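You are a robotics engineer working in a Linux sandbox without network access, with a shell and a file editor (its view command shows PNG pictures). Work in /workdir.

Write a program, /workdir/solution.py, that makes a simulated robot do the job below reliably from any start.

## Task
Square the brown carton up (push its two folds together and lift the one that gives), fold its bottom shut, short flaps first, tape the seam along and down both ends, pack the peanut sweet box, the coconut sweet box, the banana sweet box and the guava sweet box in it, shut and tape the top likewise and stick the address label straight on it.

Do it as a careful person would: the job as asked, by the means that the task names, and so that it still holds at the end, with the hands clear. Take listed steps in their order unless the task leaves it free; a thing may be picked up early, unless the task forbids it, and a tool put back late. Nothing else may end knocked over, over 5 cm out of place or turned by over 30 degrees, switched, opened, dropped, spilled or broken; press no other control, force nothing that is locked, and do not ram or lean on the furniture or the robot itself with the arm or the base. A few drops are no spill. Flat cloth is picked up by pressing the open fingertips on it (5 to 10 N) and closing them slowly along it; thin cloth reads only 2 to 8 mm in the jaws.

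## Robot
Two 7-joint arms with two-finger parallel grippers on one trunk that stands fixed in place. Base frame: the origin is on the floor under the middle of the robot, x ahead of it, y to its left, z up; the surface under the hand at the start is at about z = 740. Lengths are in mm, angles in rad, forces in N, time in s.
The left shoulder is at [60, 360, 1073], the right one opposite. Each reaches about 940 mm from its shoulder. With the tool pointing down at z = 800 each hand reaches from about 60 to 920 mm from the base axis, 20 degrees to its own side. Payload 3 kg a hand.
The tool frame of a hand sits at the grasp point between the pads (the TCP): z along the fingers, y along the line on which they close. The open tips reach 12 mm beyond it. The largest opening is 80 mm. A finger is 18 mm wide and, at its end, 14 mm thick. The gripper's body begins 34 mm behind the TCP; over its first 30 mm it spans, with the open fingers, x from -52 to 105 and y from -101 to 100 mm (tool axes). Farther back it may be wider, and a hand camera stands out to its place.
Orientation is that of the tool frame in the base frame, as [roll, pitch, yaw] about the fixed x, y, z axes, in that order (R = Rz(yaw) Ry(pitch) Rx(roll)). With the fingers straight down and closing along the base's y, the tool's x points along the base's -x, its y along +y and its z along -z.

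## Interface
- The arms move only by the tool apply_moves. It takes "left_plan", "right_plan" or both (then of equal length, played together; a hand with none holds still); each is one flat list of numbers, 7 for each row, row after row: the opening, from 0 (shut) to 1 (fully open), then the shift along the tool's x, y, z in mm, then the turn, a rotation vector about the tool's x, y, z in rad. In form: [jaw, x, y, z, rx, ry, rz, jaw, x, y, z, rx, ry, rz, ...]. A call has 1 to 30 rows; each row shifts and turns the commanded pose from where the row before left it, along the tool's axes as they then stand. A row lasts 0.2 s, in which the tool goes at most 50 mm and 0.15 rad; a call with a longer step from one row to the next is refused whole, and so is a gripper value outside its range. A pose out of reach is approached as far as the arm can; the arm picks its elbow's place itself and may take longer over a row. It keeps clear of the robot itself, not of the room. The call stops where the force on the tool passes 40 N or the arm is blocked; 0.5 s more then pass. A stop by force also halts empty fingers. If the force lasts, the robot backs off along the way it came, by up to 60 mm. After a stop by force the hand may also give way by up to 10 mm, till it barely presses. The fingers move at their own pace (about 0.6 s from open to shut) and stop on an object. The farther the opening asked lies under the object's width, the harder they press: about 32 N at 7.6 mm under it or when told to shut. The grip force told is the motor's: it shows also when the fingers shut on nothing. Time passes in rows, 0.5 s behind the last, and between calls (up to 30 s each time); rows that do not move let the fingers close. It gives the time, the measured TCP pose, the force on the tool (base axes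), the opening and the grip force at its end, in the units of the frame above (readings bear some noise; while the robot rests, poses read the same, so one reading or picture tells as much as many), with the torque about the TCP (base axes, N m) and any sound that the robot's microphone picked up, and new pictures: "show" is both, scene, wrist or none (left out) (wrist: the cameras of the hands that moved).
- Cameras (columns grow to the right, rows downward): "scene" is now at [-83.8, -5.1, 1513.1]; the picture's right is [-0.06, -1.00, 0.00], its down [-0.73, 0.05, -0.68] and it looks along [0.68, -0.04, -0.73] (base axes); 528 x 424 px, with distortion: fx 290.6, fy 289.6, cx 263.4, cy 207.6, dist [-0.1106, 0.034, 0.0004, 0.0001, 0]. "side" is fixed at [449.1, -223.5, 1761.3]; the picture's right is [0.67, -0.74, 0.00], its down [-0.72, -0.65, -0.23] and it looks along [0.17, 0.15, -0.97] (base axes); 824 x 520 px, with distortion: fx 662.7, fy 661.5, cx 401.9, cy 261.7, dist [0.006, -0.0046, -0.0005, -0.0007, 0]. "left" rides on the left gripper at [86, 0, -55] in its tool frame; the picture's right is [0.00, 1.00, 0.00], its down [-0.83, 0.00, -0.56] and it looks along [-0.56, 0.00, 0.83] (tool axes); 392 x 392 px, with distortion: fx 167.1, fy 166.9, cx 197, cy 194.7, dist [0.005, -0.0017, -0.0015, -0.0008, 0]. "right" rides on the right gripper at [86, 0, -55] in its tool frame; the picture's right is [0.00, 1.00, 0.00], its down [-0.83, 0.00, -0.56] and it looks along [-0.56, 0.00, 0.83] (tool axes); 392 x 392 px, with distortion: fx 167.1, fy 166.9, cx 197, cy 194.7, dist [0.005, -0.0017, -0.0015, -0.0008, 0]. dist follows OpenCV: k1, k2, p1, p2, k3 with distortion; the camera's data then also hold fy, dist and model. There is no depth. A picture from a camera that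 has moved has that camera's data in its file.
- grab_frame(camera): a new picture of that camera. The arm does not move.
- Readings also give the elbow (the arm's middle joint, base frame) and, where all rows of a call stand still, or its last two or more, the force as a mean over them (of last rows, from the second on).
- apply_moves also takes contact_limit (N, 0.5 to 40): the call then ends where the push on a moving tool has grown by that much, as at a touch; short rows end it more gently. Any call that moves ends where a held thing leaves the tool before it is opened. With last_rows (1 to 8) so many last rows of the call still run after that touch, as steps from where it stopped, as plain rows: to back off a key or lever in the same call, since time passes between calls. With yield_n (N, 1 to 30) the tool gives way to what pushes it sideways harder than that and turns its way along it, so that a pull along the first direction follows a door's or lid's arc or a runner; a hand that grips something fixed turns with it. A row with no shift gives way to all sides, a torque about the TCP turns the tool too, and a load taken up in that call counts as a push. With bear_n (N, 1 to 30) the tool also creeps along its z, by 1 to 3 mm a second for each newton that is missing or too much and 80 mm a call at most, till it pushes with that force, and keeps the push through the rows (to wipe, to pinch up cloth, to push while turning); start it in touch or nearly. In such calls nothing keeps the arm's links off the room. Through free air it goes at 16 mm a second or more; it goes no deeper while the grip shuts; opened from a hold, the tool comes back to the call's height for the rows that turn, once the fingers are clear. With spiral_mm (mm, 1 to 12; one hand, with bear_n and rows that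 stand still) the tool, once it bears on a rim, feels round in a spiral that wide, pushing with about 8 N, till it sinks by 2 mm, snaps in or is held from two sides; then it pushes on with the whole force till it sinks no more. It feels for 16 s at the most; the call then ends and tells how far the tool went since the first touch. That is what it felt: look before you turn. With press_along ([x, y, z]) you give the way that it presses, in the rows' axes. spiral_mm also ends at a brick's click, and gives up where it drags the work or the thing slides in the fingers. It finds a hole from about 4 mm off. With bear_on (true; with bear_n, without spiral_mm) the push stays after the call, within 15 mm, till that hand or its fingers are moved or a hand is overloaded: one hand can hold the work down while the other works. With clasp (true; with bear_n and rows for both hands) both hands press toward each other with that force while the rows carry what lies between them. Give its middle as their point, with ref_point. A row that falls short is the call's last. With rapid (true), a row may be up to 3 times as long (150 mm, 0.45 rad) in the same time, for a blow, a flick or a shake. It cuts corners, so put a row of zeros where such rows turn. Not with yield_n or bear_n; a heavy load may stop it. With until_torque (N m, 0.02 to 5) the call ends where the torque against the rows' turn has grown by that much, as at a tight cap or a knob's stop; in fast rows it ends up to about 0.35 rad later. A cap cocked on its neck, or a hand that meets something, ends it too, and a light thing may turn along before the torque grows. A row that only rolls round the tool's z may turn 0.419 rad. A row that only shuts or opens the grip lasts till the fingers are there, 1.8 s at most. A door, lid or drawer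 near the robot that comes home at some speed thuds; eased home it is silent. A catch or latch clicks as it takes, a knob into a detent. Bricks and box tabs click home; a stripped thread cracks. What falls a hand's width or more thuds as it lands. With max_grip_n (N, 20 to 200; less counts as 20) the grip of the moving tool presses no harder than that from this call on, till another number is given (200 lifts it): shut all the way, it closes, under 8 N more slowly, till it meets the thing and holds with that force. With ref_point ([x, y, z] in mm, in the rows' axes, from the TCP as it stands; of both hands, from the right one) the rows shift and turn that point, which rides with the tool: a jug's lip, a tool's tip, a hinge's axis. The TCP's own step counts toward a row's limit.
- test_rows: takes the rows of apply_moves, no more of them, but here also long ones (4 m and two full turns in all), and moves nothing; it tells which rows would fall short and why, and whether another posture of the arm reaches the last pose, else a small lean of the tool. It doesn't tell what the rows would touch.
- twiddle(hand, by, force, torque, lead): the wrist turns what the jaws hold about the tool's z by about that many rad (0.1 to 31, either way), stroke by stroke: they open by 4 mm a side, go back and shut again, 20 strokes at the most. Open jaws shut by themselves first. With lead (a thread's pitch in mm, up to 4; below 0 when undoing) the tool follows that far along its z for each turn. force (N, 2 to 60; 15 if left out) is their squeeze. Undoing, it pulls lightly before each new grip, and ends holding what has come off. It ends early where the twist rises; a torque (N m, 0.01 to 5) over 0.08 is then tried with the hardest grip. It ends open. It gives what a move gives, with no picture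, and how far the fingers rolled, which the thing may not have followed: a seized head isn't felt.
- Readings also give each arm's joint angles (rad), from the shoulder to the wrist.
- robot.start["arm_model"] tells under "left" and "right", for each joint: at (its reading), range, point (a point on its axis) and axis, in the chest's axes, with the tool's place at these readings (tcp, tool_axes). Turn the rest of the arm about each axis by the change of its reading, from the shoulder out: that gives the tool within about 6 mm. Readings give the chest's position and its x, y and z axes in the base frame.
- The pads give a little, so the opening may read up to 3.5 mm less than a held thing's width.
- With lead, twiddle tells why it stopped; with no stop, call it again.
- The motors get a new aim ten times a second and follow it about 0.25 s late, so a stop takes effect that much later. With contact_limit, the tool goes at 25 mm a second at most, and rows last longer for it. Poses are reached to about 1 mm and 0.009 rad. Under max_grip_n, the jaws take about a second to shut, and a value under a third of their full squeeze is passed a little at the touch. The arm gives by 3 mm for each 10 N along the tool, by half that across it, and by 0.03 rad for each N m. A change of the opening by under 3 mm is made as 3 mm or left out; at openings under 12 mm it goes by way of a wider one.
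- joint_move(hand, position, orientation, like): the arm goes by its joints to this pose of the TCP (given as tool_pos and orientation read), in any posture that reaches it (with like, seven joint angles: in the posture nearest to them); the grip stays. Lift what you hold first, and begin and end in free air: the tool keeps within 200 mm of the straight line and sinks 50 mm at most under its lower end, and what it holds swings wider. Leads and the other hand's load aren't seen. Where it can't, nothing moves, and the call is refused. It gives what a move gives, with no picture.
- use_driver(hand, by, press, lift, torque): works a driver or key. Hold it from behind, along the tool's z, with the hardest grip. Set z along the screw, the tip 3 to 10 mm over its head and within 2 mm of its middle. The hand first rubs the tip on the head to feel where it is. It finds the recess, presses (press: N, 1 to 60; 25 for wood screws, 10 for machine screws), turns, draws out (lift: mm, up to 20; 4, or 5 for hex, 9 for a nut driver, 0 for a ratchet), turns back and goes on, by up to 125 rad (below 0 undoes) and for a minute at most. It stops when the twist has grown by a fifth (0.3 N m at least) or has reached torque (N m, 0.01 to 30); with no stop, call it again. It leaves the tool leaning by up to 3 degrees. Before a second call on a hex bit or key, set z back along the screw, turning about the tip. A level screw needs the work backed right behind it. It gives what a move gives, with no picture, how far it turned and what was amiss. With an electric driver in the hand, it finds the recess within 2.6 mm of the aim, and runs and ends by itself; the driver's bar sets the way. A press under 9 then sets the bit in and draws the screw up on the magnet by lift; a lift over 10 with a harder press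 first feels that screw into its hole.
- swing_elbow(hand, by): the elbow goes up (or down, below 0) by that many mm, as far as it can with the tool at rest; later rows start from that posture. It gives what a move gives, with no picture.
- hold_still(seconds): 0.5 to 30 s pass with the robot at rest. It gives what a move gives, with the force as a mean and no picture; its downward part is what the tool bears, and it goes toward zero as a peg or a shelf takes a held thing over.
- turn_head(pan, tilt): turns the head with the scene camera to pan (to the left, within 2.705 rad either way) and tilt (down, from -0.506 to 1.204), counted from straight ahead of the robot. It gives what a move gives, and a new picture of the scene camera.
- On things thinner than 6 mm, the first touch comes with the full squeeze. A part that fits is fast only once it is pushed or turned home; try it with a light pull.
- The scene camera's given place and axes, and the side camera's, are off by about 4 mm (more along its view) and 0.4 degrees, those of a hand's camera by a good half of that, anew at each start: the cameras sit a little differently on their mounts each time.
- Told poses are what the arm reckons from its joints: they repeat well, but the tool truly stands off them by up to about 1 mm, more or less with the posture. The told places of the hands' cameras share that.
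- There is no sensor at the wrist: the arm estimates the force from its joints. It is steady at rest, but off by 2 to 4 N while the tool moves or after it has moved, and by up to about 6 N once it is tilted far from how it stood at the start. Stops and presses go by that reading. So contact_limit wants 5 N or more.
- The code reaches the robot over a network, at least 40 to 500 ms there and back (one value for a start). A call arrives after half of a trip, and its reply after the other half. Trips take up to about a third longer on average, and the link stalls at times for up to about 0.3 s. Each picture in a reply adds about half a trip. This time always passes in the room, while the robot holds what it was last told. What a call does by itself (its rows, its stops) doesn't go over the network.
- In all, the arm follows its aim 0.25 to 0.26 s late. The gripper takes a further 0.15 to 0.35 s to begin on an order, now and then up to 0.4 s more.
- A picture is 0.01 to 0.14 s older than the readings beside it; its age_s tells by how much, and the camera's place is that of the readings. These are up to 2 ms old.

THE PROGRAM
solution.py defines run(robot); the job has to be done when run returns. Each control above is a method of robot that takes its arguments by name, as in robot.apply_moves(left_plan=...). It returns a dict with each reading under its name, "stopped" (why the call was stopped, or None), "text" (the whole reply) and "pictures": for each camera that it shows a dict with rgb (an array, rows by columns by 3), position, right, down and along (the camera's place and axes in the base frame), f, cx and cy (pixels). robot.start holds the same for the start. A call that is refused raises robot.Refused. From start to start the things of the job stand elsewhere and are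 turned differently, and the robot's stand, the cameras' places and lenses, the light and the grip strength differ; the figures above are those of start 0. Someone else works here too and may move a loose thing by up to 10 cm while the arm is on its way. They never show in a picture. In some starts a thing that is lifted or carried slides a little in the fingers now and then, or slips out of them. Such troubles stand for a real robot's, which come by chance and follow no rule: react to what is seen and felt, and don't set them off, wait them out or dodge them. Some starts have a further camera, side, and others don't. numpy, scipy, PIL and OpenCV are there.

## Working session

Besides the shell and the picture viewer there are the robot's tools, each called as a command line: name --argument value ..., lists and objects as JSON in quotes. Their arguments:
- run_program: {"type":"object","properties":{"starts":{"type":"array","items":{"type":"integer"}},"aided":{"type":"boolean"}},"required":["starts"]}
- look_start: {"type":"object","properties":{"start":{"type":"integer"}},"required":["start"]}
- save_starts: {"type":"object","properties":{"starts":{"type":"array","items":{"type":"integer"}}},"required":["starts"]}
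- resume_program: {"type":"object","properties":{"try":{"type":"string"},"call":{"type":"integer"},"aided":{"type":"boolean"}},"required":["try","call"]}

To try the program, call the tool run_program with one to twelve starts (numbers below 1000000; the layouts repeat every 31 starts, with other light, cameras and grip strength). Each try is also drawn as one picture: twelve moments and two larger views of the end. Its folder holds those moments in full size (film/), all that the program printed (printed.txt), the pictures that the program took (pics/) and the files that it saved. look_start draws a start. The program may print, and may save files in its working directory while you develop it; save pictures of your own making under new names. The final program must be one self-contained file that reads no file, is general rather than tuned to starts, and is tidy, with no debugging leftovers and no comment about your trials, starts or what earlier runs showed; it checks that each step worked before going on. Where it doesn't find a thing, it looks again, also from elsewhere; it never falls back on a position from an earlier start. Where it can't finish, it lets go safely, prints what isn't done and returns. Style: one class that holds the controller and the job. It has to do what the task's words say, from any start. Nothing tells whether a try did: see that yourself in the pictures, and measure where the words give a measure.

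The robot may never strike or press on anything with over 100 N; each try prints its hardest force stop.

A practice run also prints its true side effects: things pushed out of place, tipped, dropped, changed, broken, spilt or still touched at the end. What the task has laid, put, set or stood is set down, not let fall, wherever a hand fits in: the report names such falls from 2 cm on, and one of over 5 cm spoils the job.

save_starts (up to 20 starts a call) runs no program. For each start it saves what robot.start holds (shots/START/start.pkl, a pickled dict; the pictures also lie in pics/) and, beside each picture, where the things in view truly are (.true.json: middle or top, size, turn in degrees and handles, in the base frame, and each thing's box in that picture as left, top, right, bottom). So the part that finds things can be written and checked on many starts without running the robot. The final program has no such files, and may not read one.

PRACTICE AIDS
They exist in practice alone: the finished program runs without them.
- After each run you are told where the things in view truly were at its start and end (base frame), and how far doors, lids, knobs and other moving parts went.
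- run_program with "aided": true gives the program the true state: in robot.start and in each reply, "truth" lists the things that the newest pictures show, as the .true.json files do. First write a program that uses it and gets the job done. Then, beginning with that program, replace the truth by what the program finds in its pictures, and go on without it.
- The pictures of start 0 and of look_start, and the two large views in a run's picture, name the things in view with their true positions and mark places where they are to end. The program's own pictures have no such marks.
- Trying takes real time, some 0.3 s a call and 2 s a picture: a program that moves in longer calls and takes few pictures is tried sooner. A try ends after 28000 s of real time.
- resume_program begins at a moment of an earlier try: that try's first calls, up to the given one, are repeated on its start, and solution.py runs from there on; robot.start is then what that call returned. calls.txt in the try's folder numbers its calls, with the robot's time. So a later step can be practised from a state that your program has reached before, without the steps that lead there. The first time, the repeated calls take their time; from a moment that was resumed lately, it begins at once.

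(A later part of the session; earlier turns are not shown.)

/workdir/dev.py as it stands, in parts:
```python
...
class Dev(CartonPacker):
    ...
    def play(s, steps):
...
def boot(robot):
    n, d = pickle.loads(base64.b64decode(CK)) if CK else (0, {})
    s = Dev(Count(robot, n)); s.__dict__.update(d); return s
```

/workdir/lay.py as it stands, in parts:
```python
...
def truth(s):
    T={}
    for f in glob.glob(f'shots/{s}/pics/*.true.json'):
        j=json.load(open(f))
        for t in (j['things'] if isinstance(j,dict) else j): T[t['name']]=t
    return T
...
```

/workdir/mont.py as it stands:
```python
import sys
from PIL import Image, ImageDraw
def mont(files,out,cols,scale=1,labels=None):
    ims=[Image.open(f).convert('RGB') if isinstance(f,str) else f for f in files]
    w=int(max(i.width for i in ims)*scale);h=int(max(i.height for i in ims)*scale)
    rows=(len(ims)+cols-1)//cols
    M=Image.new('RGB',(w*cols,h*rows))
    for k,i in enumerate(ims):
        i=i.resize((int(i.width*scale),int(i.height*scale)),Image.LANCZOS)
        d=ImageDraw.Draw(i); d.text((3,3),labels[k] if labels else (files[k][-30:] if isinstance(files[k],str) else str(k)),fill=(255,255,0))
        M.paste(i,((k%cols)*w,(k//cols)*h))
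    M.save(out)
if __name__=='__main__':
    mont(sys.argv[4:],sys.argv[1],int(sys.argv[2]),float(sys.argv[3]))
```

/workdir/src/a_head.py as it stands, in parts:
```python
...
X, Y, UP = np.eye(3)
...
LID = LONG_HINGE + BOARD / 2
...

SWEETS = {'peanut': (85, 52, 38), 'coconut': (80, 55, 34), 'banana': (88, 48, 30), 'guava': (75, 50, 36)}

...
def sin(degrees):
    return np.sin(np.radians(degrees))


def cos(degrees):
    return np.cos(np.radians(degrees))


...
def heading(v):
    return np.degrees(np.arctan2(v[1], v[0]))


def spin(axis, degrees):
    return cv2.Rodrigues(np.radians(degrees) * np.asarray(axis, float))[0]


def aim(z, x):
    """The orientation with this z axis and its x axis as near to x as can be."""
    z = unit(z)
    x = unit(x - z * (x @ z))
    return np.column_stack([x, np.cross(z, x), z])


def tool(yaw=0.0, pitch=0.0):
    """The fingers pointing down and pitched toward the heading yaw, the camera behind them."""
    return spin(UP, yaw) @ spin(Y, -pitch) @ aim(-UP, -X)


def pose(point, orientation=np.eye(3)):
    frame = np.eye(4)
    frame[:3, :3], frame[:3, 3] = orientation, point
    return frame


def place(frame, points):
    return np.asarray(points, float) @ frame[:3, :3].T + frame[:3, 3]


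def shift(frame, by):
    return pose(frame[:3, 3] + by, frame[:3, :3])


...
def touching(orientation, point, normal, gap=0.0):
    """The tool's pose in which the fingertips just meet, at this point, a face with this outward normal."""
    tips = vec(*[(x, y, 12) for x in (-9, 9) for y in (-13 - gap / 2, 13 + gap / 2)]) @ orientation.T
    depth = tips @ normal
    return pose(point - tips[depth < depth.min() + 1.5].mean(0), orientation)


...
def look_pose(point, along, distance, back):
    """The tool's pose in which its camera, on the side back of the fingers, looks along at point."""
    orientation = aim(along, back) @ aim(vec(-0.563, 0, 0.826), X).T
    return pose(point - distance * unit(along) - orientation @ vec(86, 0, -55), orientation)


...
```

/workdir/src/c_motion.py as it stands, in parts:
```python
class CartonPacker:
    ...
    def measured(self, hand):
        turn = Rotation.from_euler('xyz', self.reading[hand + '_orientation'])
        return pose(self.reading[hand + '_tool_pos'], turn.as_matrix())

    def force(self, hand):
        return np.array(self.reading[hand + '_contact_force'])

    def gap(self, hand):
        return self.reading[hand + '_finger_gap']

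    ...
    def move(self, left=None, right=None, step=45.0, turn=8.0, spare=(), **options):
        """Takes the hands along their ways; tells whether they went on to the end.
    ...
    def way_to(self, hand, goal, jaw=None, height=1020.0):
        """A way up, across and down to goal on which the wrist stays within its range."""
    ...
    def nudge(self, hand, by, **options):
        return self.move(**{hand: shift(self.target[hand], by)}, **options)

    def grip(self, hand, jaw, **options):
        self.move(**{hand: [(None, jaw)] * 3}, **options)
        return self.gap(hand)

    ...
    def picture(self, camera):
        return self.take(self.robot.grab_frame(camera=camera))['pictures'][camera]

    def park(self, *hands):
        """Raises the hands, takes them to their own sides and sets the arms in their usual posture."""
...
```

View /workdir/v/m.png

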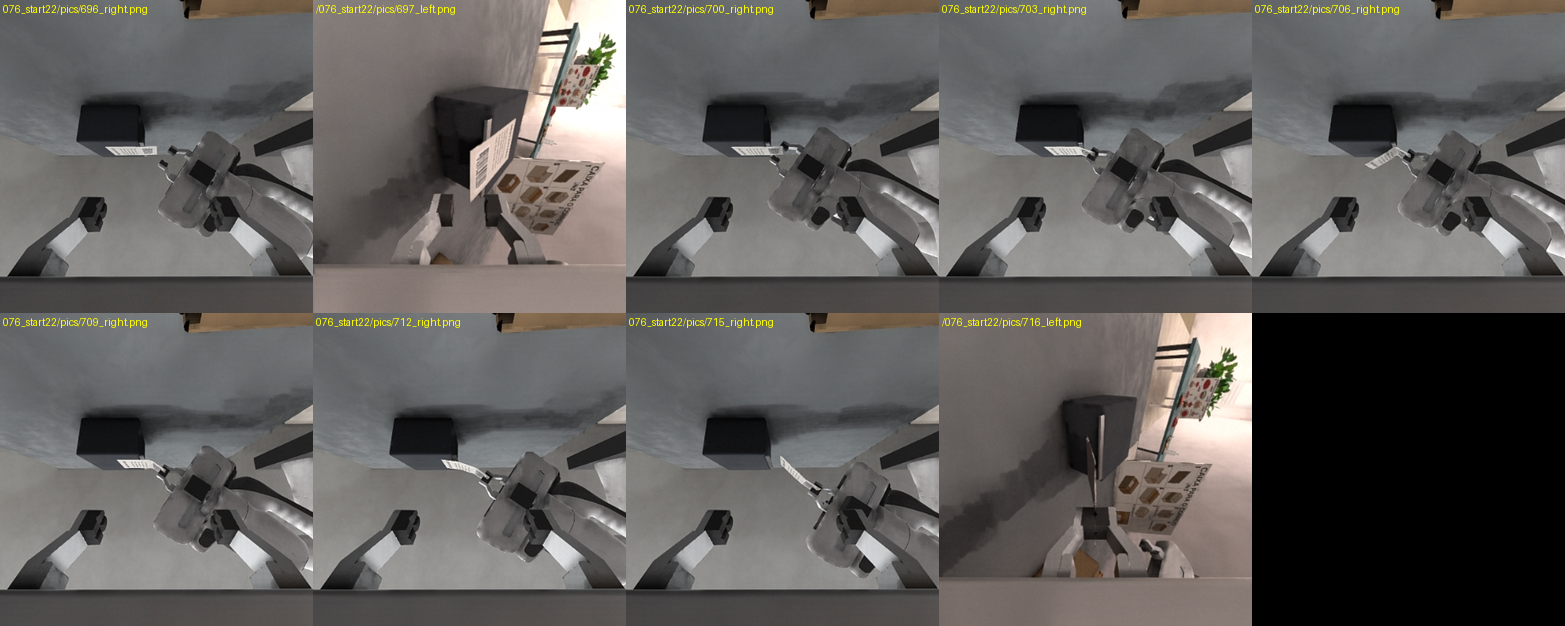

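```bash
cd /workdir && cat > exp/f8.py <<'EOF'

def run(robot):
    s = boot(robot)
    def see(tag):
        s.truth = {}; s.picture('right'); t = s.truth.get('address label', {})
        print(tag, {k: t.get(k) for k in ('centre', 'size', 'yaw', 'tilt', 'foot_top_z')}, s.measured('left')[:3, 3], s.force('left'), s.gap('left'), s.heard[s.told:]); s.told = len(s.heard)
    def lay(s):
        s.nudge('left', 130 * UP, spare=['feeder'])
        s.park('right')
        s.find_carton()
        across = np.cross(UP, s.along)
        end = s.centre + 38 * across + 40 * s.along + LID * UP
        R = aim(cos(38) * s.along - sin(38) * UP, across)
        def at(a, back=0): return pose(end - 87 * (cos(a) * s.along - sin(a) * UP) - 12 * R[:, 2] - back * s.along, R)
        s.move(right=s.way_to('right', look_pose(end - 40 * s.along, across - 0.45 * UP, 230, UP), 1, 1000))
        s.move(left=[shift(at(45), 80 * UP), shift(at(45), 15 * UP)]); see('above')
        for a in (45, 35, 25, 15, 9):
            s.move(left=at(a), step=4); see(a)
        s.grip('left', 0.12); see('open')
        s.move(left=shift(at(9, 10), 3 * UP), step=3); see('back')
        s.move(left=shift(at(9, 30), 10 * UP), step=3); see('back')
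    s.play([('lay', lay)])
EOF
./mk exp/f8.py 076 end
```

```text
try 076_start22 call 642 ['642 817.4 s grab_frame\n']
```

resume_program --try "076_start22" --call 642 --aided true

```text
start 22: the program ran to its end; ended at 823 s after 6 calls; force stops 0; side effects: parcel label is still touched; picture: runs/077_start22/film.png
truly, at the start (base frame, mm): brown carton middle [556.0, -105.0, 742.0], turned -90.0 degrees; peanut sweet box middle [448.0, 73.0, 759.0], turned -55.0 degrees; brown carton inside top [512.0, -105.0, 818.0], turned -90.0 degrees; coconut sweet box middle [478.0, 246.0, 757.0], turned -126.0 degrees; banana sweet box middle [556.0, 143.0, 755.0], turned -169.0 degrees; guava sweet box middle [770.0, 1.0, 758.0], turned 15.0 degrees; address label middle [713.0, 110.0, 815.0], turned -90.0 degrees; brown carton back top flap middle [644.0, -256.0, 751.0], turned to 0.0 degrees (shut 90.0, open 0.0); brown carton back wall middle [555.0, -255.0, 751.0], turned to 178.0 degrees (shut 90.0, open 0.0); label feeder middle [746.0, 110.0, 777.0], turned -90.0 degrees; brown carton back bottom flap middle [466.0, -255.0, 751.0], turned to 0.0 degrees (shut 90.0, open 0.0); brown carton front top flap middle [645.0, -106.0, 742.0], turned to 0.0 degrees (shut 90.0, open 0.0); brown carton left top flap middle [641.0, -76.0, 748.0], turned to 0.0 degrees (shut 90.0, open 0.0); brown carton left wall middle [556.0, -75.0, 748.0], turned to 2.0 degrees (shut 90.0, open 0.0); brown carton front bottom flap middle [467.0, -105.0, 742.0], turned to 0.0 degrees (shut 90.0, open 0.0); red tape gun middle [614.0, -566.0, 769.0], turned 10.0 degrees
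truly, at the end (base frame, mm): brown carton middle [547.0, -144.0, 792.0], turned 2.0 degrees; address label middle [630.0, 109.0, 970.0], turned -90.0 degrees; label feeder middle [746.0, 110.0, 777.0], turned -90.0 degrees; brown carton back top flap middle [554.0, -260.0, 843.0], turned to 90.3 degrees (shut 90.0, open 0.0); brown carton left top flap middle [483.0, -223.0, 839.0], turned to 90.0 degrees (shut 90.0, open 0.0); brown carton front top flap middle [548.0, -183.0, 843.0], turned to 90.3 degrees (shut 90.0, open 0.0); brown carton back wall middle [556.0, -298.0, 792.0], turned to 91.2 degrees (shut 90.0, open 0.0); brown carton left wall middle [444.0, -225.0, 792.0], turned to 88.8 degrees (shut 90.0, open 0.0); brown carton right top flap middle [620.0, -219.0, 839.0], turned to 90.0 degrees (shut 90.0, open 0.0); red tape gun middle [612.0, -569.0, 769.0], turned 10.0 degrees; brown carton right wall middle [658.0, -217.0, 792.0], turned to 88.8 degrees (shut 90.0, open 0.0)
truly, parts that move: brown carton back top flap turns from 90 (shut) to 0 (open) degrees: 0 at the start, 0 to 90.3 on the way, 90.3 at the end; brown carton back wall turns from 90 (shut) to 0 (open) degrees: 178 at the start, 91.2 to 178 on the way, 91.2 at the end; brown carton back bottom flap turns from 90 (shut) to 0 (open) degrees: 0 at the start, 0 to 0 on the way, 0 at the end; brown carton front top flap turns from 90 (shut) to 0 (open) degrees: 0 at the start, 0 to 90.3 on the way, 90.3 at the end; brown carton left top flap turns from 90 (shut) to 0 (open) degrees: 0 at the start, 0 to 90 on the way, 90 at the end; brown carton left wall turns from 90 (shut) to 0 (open) degrees: 2 at the start, 2 to 88.8 on the way, 88.8 at the end; brown carton front bottom flap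 turns from 90 (shut) to 0 (open) degrees: 0 at the start, 0 to 0 on the way, 0 at the end; brown carton right top flap turns from 90 (shut) to 0 (open) degrees: 90 at the start, 90 to 90 on the way, 90 at the end
STEP lay call 642 t 817
 #647 t=823 find: c=[ 551. -221.  792.] x=[ 1.    0.04 -0.  ] z=[ 0. -0.  1.] th=88.8 kt=90 ft=90 lt=90 rt=90 Fl[ 1.1  1.2 -0.6] Fr[ 0.1  0.3 -0.7] 
TROUBLE the right hand would meet the gun
 #648 t=823 trouble: c=[ 551. -221.  792.] x=[ 1.    0.04 -0.  ] z=[ 0. -0.  1.] th=88.8 kt=90 ft=90 lt=90 rt=90 Fl[ 1.1  1.2 -0.6] Fr[ 0.1  0.3 -0.7] 
left [ 592.4  109.3 1003. ] [-1.286, -0.75, 1.625, 2.477, -0.579, -0.332, -0.215]
right [ 431.1 -461.7 1059.6] [-0.611, -0.513, 0.323, 2.587, 0.183, 1.056, -0.414]
```

```bash
cd /workdir && sed -i 's/across - 0.45 \* UP, 230, UP/across - 0.6 * UP, 220, -UP/' exp/f8.py && ./mk exp/f8.py 076 end
```

```text
try 076_start22 call 642 ['642 817.4 s grab_frame\n']
```

resume_program --try "076_start22" --call 642 --aided true

```text
start 22: the program ran to its end; ended at 843 s after 34 calls; force stops 0; side effects: none; picture: runs/078_start22/film.png
truly, at the start (base frame, mm): brown carton middle [556.0, -105.0, 742.0], turned -90.0 degrees; peanut sweet box middle [448.0, 73.0, 759.0], turned -55.0 degrees; brown carton inside top [512.0, -105.0, 818.0], turned -90.0 degrees; coconut sweet box middle [478.0, 246.0, 757.0], turned -126.0 degrees; banana sweet box middle [556.0, 143.0, 755.0], turned -169.0 degrees; guava sweet box middle [770.0, 1.0, 758.0], turned 15.0 degrees; address label middle [713.0, 110.0, 815.0], turned -90.0 degrees; brown carton back top flap middle [644.0, -256.0, 751.0], turned to 0.0 degrees (shut 90.0, open 0.0); brown carton back wall middle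 [555.0, -255.0, 751.0], turned to 178.0 degrees (shut 90.0, open 0.0); label feeder middle [746.0, 110.0, 777.0], turned -90.0 degrees; brown carton back bottom flap middle [466.0, -255.0, 751.0], turned to 0.0 degrees (shut 90.0, open 0.0); brown carton front top flap middle [645.0, -106.0, 742.0], turned to 0.0 degrees (shut 90.0, open 0.0); brown carton left top flap middle [641.0, -76.0, 748.0], turned to 0.0 degrees (shut 90.0, open 0.0); brown carton left wall middle [556.0, -75.0, 748.0], turned to 2.0 degrees (shut 90.0, open 0.0); brown carton front bottom flap middle [467.0, -105.0, 742.0], turned to 0.0 degrees (shut 90.0, open 0.0); red tape gun middle [614.0, -566.0, 769.0], turned 10.0 degrees
truly, at the end (base frame, mm): brown carton middle [539.0, -143.0, 792.0], turned 3.0 degrees; address label middle [532.0, -183.0, 845.0], turned -87.0 degrees; brown carton left top flap middle [476.0, -223.0, 839.0], turned to 90.0 degrees (shut 90.0, open 0.0); brown carton front top flap middle [541.0, -182.0, 843.0], turned to 90.3 degrees (shut 90.0, open 0.0); brown carton left wall middle [438.0, -226.0, 792.0], turned to 88.8 degrees (shut 90.0, open 0.0); brown carton back top flap middle [549.0, -259.0, 843.0], turned to 90.3 degrees (shut 90.0, open 0.0); brown carton right top flap middle [614.0, -217.0, 839.0], turned to 90.0 degrees (shut 90.0, open 0.0); brown carton back wall middle [551.0, -297.0, 792.0], turned to 91.2 degrees (shut 90.0, open 0.0); brown carton right wall middle [652.0, -214.0, 792.0], turned to 88.8 degrees (shut 90.0, open 0.0); red tape gun middle [612.0, -569.0, 769.0], turned 10.0 degrees; label feeder middle [746.0, 110.0, 777.0], turned -90.0 degrees
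truly, parts that move: brown carton back top flap turns from 90 (shut) to 0 (open) degrees: 0 at the start, 0 to 90.3 on the way, 90.3 at the end; brown carton back wall turns from 90 (shut) to 0 (open) degrees: 178 at the start, 91.2 to 178 on the way, 91.2 at the end; brown carton back bottom flap turns from 90 (shut) to 0 (open) degrees: 0 at the start, 0 to 0 on the way, 0 at the end; brown carton front top flap turns from 90 (shut) to 0 (open) degrees: 0 at the start, 0 to 90.3 on the way, 90.3 at the end; brown carton left top flap turns from 90 (shut) to 0 (open) degrees: 0 at the start, 0 to 90 on the way, 90 at the end; brown carton left wall turns from 90 (shut) to 0 (open) degrees: 2 at the start, 2 to 88.8 on the way, 88.8 at the end; brown carton front bottom flap turns from 90 (shut) to 0 (open) degrees: 0 at the start, 0 to 0 on the way, 0 at the end; brown carton right wall turns from 90 (shut) to 0 (open) degrees: 88.8 at the start, 88.8 to 88.8 on the way, 88.8 at the end
STEP lay call 642 t 817
 #647 t=823 find: c=[ 551. -221.  792.] x=[ 1.    0.04 -0.  ] z=[ 0. -0.  1.] th=88.8 kt=90 ft=90 lt=90 rt=90 Fl[ 1.2  1.5 -1.5] Fr[ 0.2  0.4 -1.2] 
above {'centre': [556.0, -183.0, 894.0], 'size': [64.0, 100.0, 0.0], 'yaw': -88.0, 'tilt': 44, 'foot_top_z': [860.0, 928.0]} [ 518.6 -184.6  928.5] [ 0.9  1.5 -2.5] 0.4 []
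45 {'centre': [556.0, -184.0, 879.0], 'size': [64.0, 100.0, 0.0], 'yaw': -88.0, 'tilt': 44, 'foot_top_z': [844.0, 913.0]} [ 519.2 -184.9  912.6] [-0.2  0.6 -0.8] 0.4 []
35 {'centre': [551.0, -184.0, 873.0], 'size': [64.0, 100.0, 0.0], 'yaw': -88.0, 'tilt': 34, 'foot_top_z': [844.0, 901.0]} [ 509.5 -185.4  900.8] [ 1.4  0.7 -0.9] 0.4 []
25 {'centre': [546.0, -184.0, 866.0], 'size': [64.0, 100.0, 0.0], 'yaw': -88.0, 'tilt': 24, 'foot_top_z': [844.0, 888.0]} [ 501.1 -185.   888.1] [ 1.1  1.7 -1.5] 0.4 []
15 {'centre': [543.0, -184.0, 859.0], 'size': [64.0, 100.0, 0.0], 'yaw': -88.0, 'tilt': 11, 'foot_top_z': [844.0, 874.0]} [ 496.  -185.4  873.8] [ 1.6  1.1 -2.2] 0.4 []
9 {'centre': [542.0, -184.0, 855.0], 'size': [64.0, 100.0, 0.0], 'yaw': -88.0, 'tilt': 0, 'foot_top_z': [844.0, 865.0]} [ 495.  -185.4  865.6] [3.6 1.1 0.7] 0.4 []
open {'centre': [541.0, -184.0, 854.0], 'size': [64.0, 100.0, 0.0], 'yaw': -88.0, 'tilt': 0, 'foot_top_z': [844.0, 863.0]} [ 495.4 -185.1  866.5] [4.8 0.8 3.3] 9.4 []
back {'centre': [533.0, -183.0, 853.0], 'size': [64.0, 100.0, 0.0], 'yaw': -87.0, 'tilt': 10, 'foot_top_z': [844.0, 861.0]} [ 484.3 -185.7  867.1] [ 3.2  0.6 -1.9] 10.1 []
back {'centre': [532.0, -183.0, 845.0], 'size': [64.0, 100.0, 0.0], 'yaw': -87.0, 'tilt': 0, 'foot_top_z': [844.0, 846.0]} [ 464.9 -186.6  874.8] [ 2.1  0.5 -4.4] 10.1 []
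```

```bash
cd /workdir && python3 mont.py v/m.png 5 0.7 $(ls runs/078*/pics/*right.png|sort)
```

```text
(no output)
```

View /workdir/v/m.png

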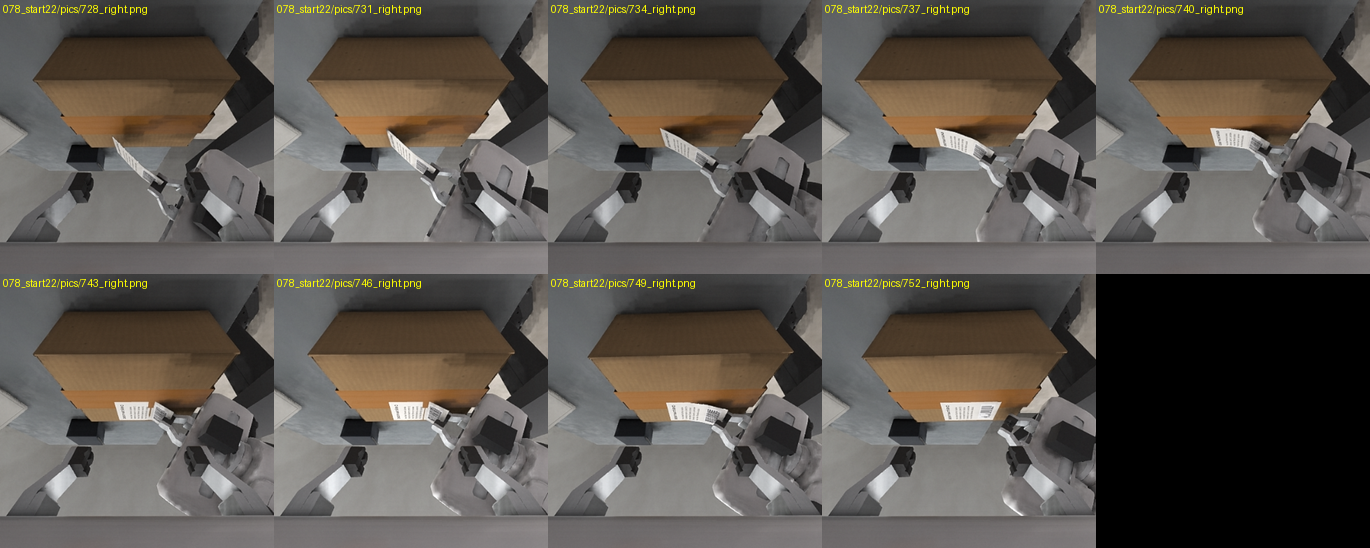

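```bash
cd /workdir && cat > src/h_label.py <<'EOF'

    # ---------------------------------------------------------------- the label

    def take_label(self):
        """Pinches the end of the label that stands over the feeder's edge and draws it off."""
        label = self.find_label()
        ahead = label[:3, 0]
        orientation = aim(cos(35) * ahead - sin(35) * UP, np.cross(UP, ahead))
        pinch = pose(place(label, (13 - LABEL[0] / 2, 0, 2)) - 12 * orientation[:, 2], orientation)
        self.move(left=self.way_to('left', shift(pinch, 10 * UP - 30 * ahead), 0.3, 950))
        self.move(left=[shift(pinch, -25 * ahead), pinch], step=5, spare=['feeder'])
        self.grip('left', 0, max_grip_n=200)
        self.move(left=shift(pinch, -90 * orientation[:, 2]), step=5, spare=['feeder'])
        self.nudge('left', 130 * UP)

    def stick_label(self):
        """Lays the label beside the seam, free end first, and presses it on."""
        self.find_carton()
        across = np.cross(UP, self.along)
        orientation = aim(cos(38) * self.along - sin(38) * UP, across)

        def at(angle, back=0):
            tips = self.centre + 38 * across + (40 - back - 87 * cos(angle)) * self.along + (LID + 87 * sin(angle)) * UP
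            return pose(tips - 12 * orientation[:, 2], orientation)

        self.move(left=[shift(at(45), 80 * UP), shift(at(45), 15 * UP)])
        self.move(left=[at(angle) for angle in (45, 35, 25, 15, 11)], step=4)
        self.grip('left', 0.12)
        self.move(left=shift(at(11, 30), 8 * UP), step=3)
        self.nudge('left', 100 * UP)
        self.find_carton()
        dabs = [touching(tool(heading(self.along), 5), self.centre + 38 * np.cross(UP, self.along) + along * self.along + LID * UP, UP, 24)
                for along in (30, 10, -10, -30, -50)]
        self.move(left=[(shift(dabs[0], 70 * UP), 0.3), shift(dabs[0], 12 * UP)])
        for dab in dabs:
            self.move(left=[shift(dab, 8 * UP), shift(dab, -5 * UP), None, None], step=4)
            print('dab', self.force('left'))
            self.move(left=shift(dab, 8 * UP))
        self.park('left')
EOF
sed -i "s/^SWEETS = /LABEL = (100, 64)\nSWEETS = /" src/a_head.py
cat >> aid.py <<'EOF'
def _find_label(s, *a, **k):
    s.true_things(); t = s.truth['address label']; return pose(t['centre'], spin(UP, t['yaw'] + 90))
Dev.find_label = _find_label
EOF
ls exp; cat exp/e28.py
```

```text
e1.py
e10.py
e11.py
e12.py
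e13.py
e14.py
e15.py
e16.py
e17.py
e18.py
e19.py
e2.py
e20.py
e21.py
e22.py
e23.py
e24.py
e25.py
e26.py
e27.py
e28.py
e29.py
e3.py
e30.py
e31.py
e32.py
e33.py
e34.py
e35.py
e36.py
e37.py
e38.py
e39.py
e4.py
e40.py
e41.py
e42.py
e43.py
e44.py
e45.py
e46.py
e47.py
e5.py
e6.py
e7.py
e8.py
e9.py
f1.py
f2.py
f3.py
f4.py
f5.py
f6.py
f7.py
f8.py

def run(robot):
    s=Base(robot); q=dict(quiet=True); sg={'left':1,'right':-1}
    C=pose([556,-105,740],Rz(D(-90.4)))
    P=lambda *a:(C@V(*a,1))[:3]
    A=V(-9,-40,12); B=V(-9,40,12)
    def hook(x,z,tilt=15,pt=A):
        R=Rv(-D(tilt)*C[:3,0])@tdir(89.6-45,0); y=20 if pt is A else 20-56
        return pose(P(x,y,z)-R@pt,R)
    K,th=fit_truth(s,tag='start')
    x0=(np.linalg.inv(C)@K)[0,3]-75*np.cos(D(th))+40
    top=lambda t,lead=0,dz=-3:hook(x0+150*np.cos(D(t))-lead,7+150*np.sin(D(t))+dz,-4,B)
    s.go(right=[top(th,0,10),top(th,0,-2)],step=5,**q); fit_truth(s,tag='press')
    s.go(right=[top(92,2,-3)],step=5,**q); fit_truth(s,tag='92')
    s.go(right=[top(t,np.interp(t,[90,105],[2,4]),np.interp(t,[100,132],[-4,-1])) for t in np.linspace(95,132,8)],step=16,**q); fit_truth(s,tag='132')
    s.take(robot.hold_still(seconds=20)); fit_truth(s,tag='held')
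    s.go(right=[top(t,0,0) for t in np.linspace(132,88,8)]+[top(88,0,40)],step=16,**q); K,th=fit_truth(s,tag='rest')
    s.go(left=(pose([480,150,1020],tdir(-30,0)),.25),right=(pose([480,-400,1020],tdir(30,0)),.25),**q)
    K,th=fit_truth(s,tag='start'); c=K[:3,3]; ex=K[:3,0]; ez=K[:3,2]
    u=D(20); U=np.sin(u)*ez-np.cos(u)*V(0,0,1); m=c+V(0,0,10)+ex*10/np.tan(D(th))
    G=lambda h,d:palm(m-sg[h]*ex*d,sg[h]*ex,U,40,-1)
    s.go(**{h:[shift(G(h,140),0,0,110),G(h,135),G(h,118)] for h in H},**q)
    for d in(109,107.5):
        s.go(**{h:G(h,d) for h in H},step=1.5,**q); fit_truth(s,tag=d)
    for v in(V(10,0,0),V(-10,0,0),V(0,0,10)):
        s.go(**{h:shift(s.cmd[h],v) for h in H},step=2,**q); fit_truth(s,tag=v)
```

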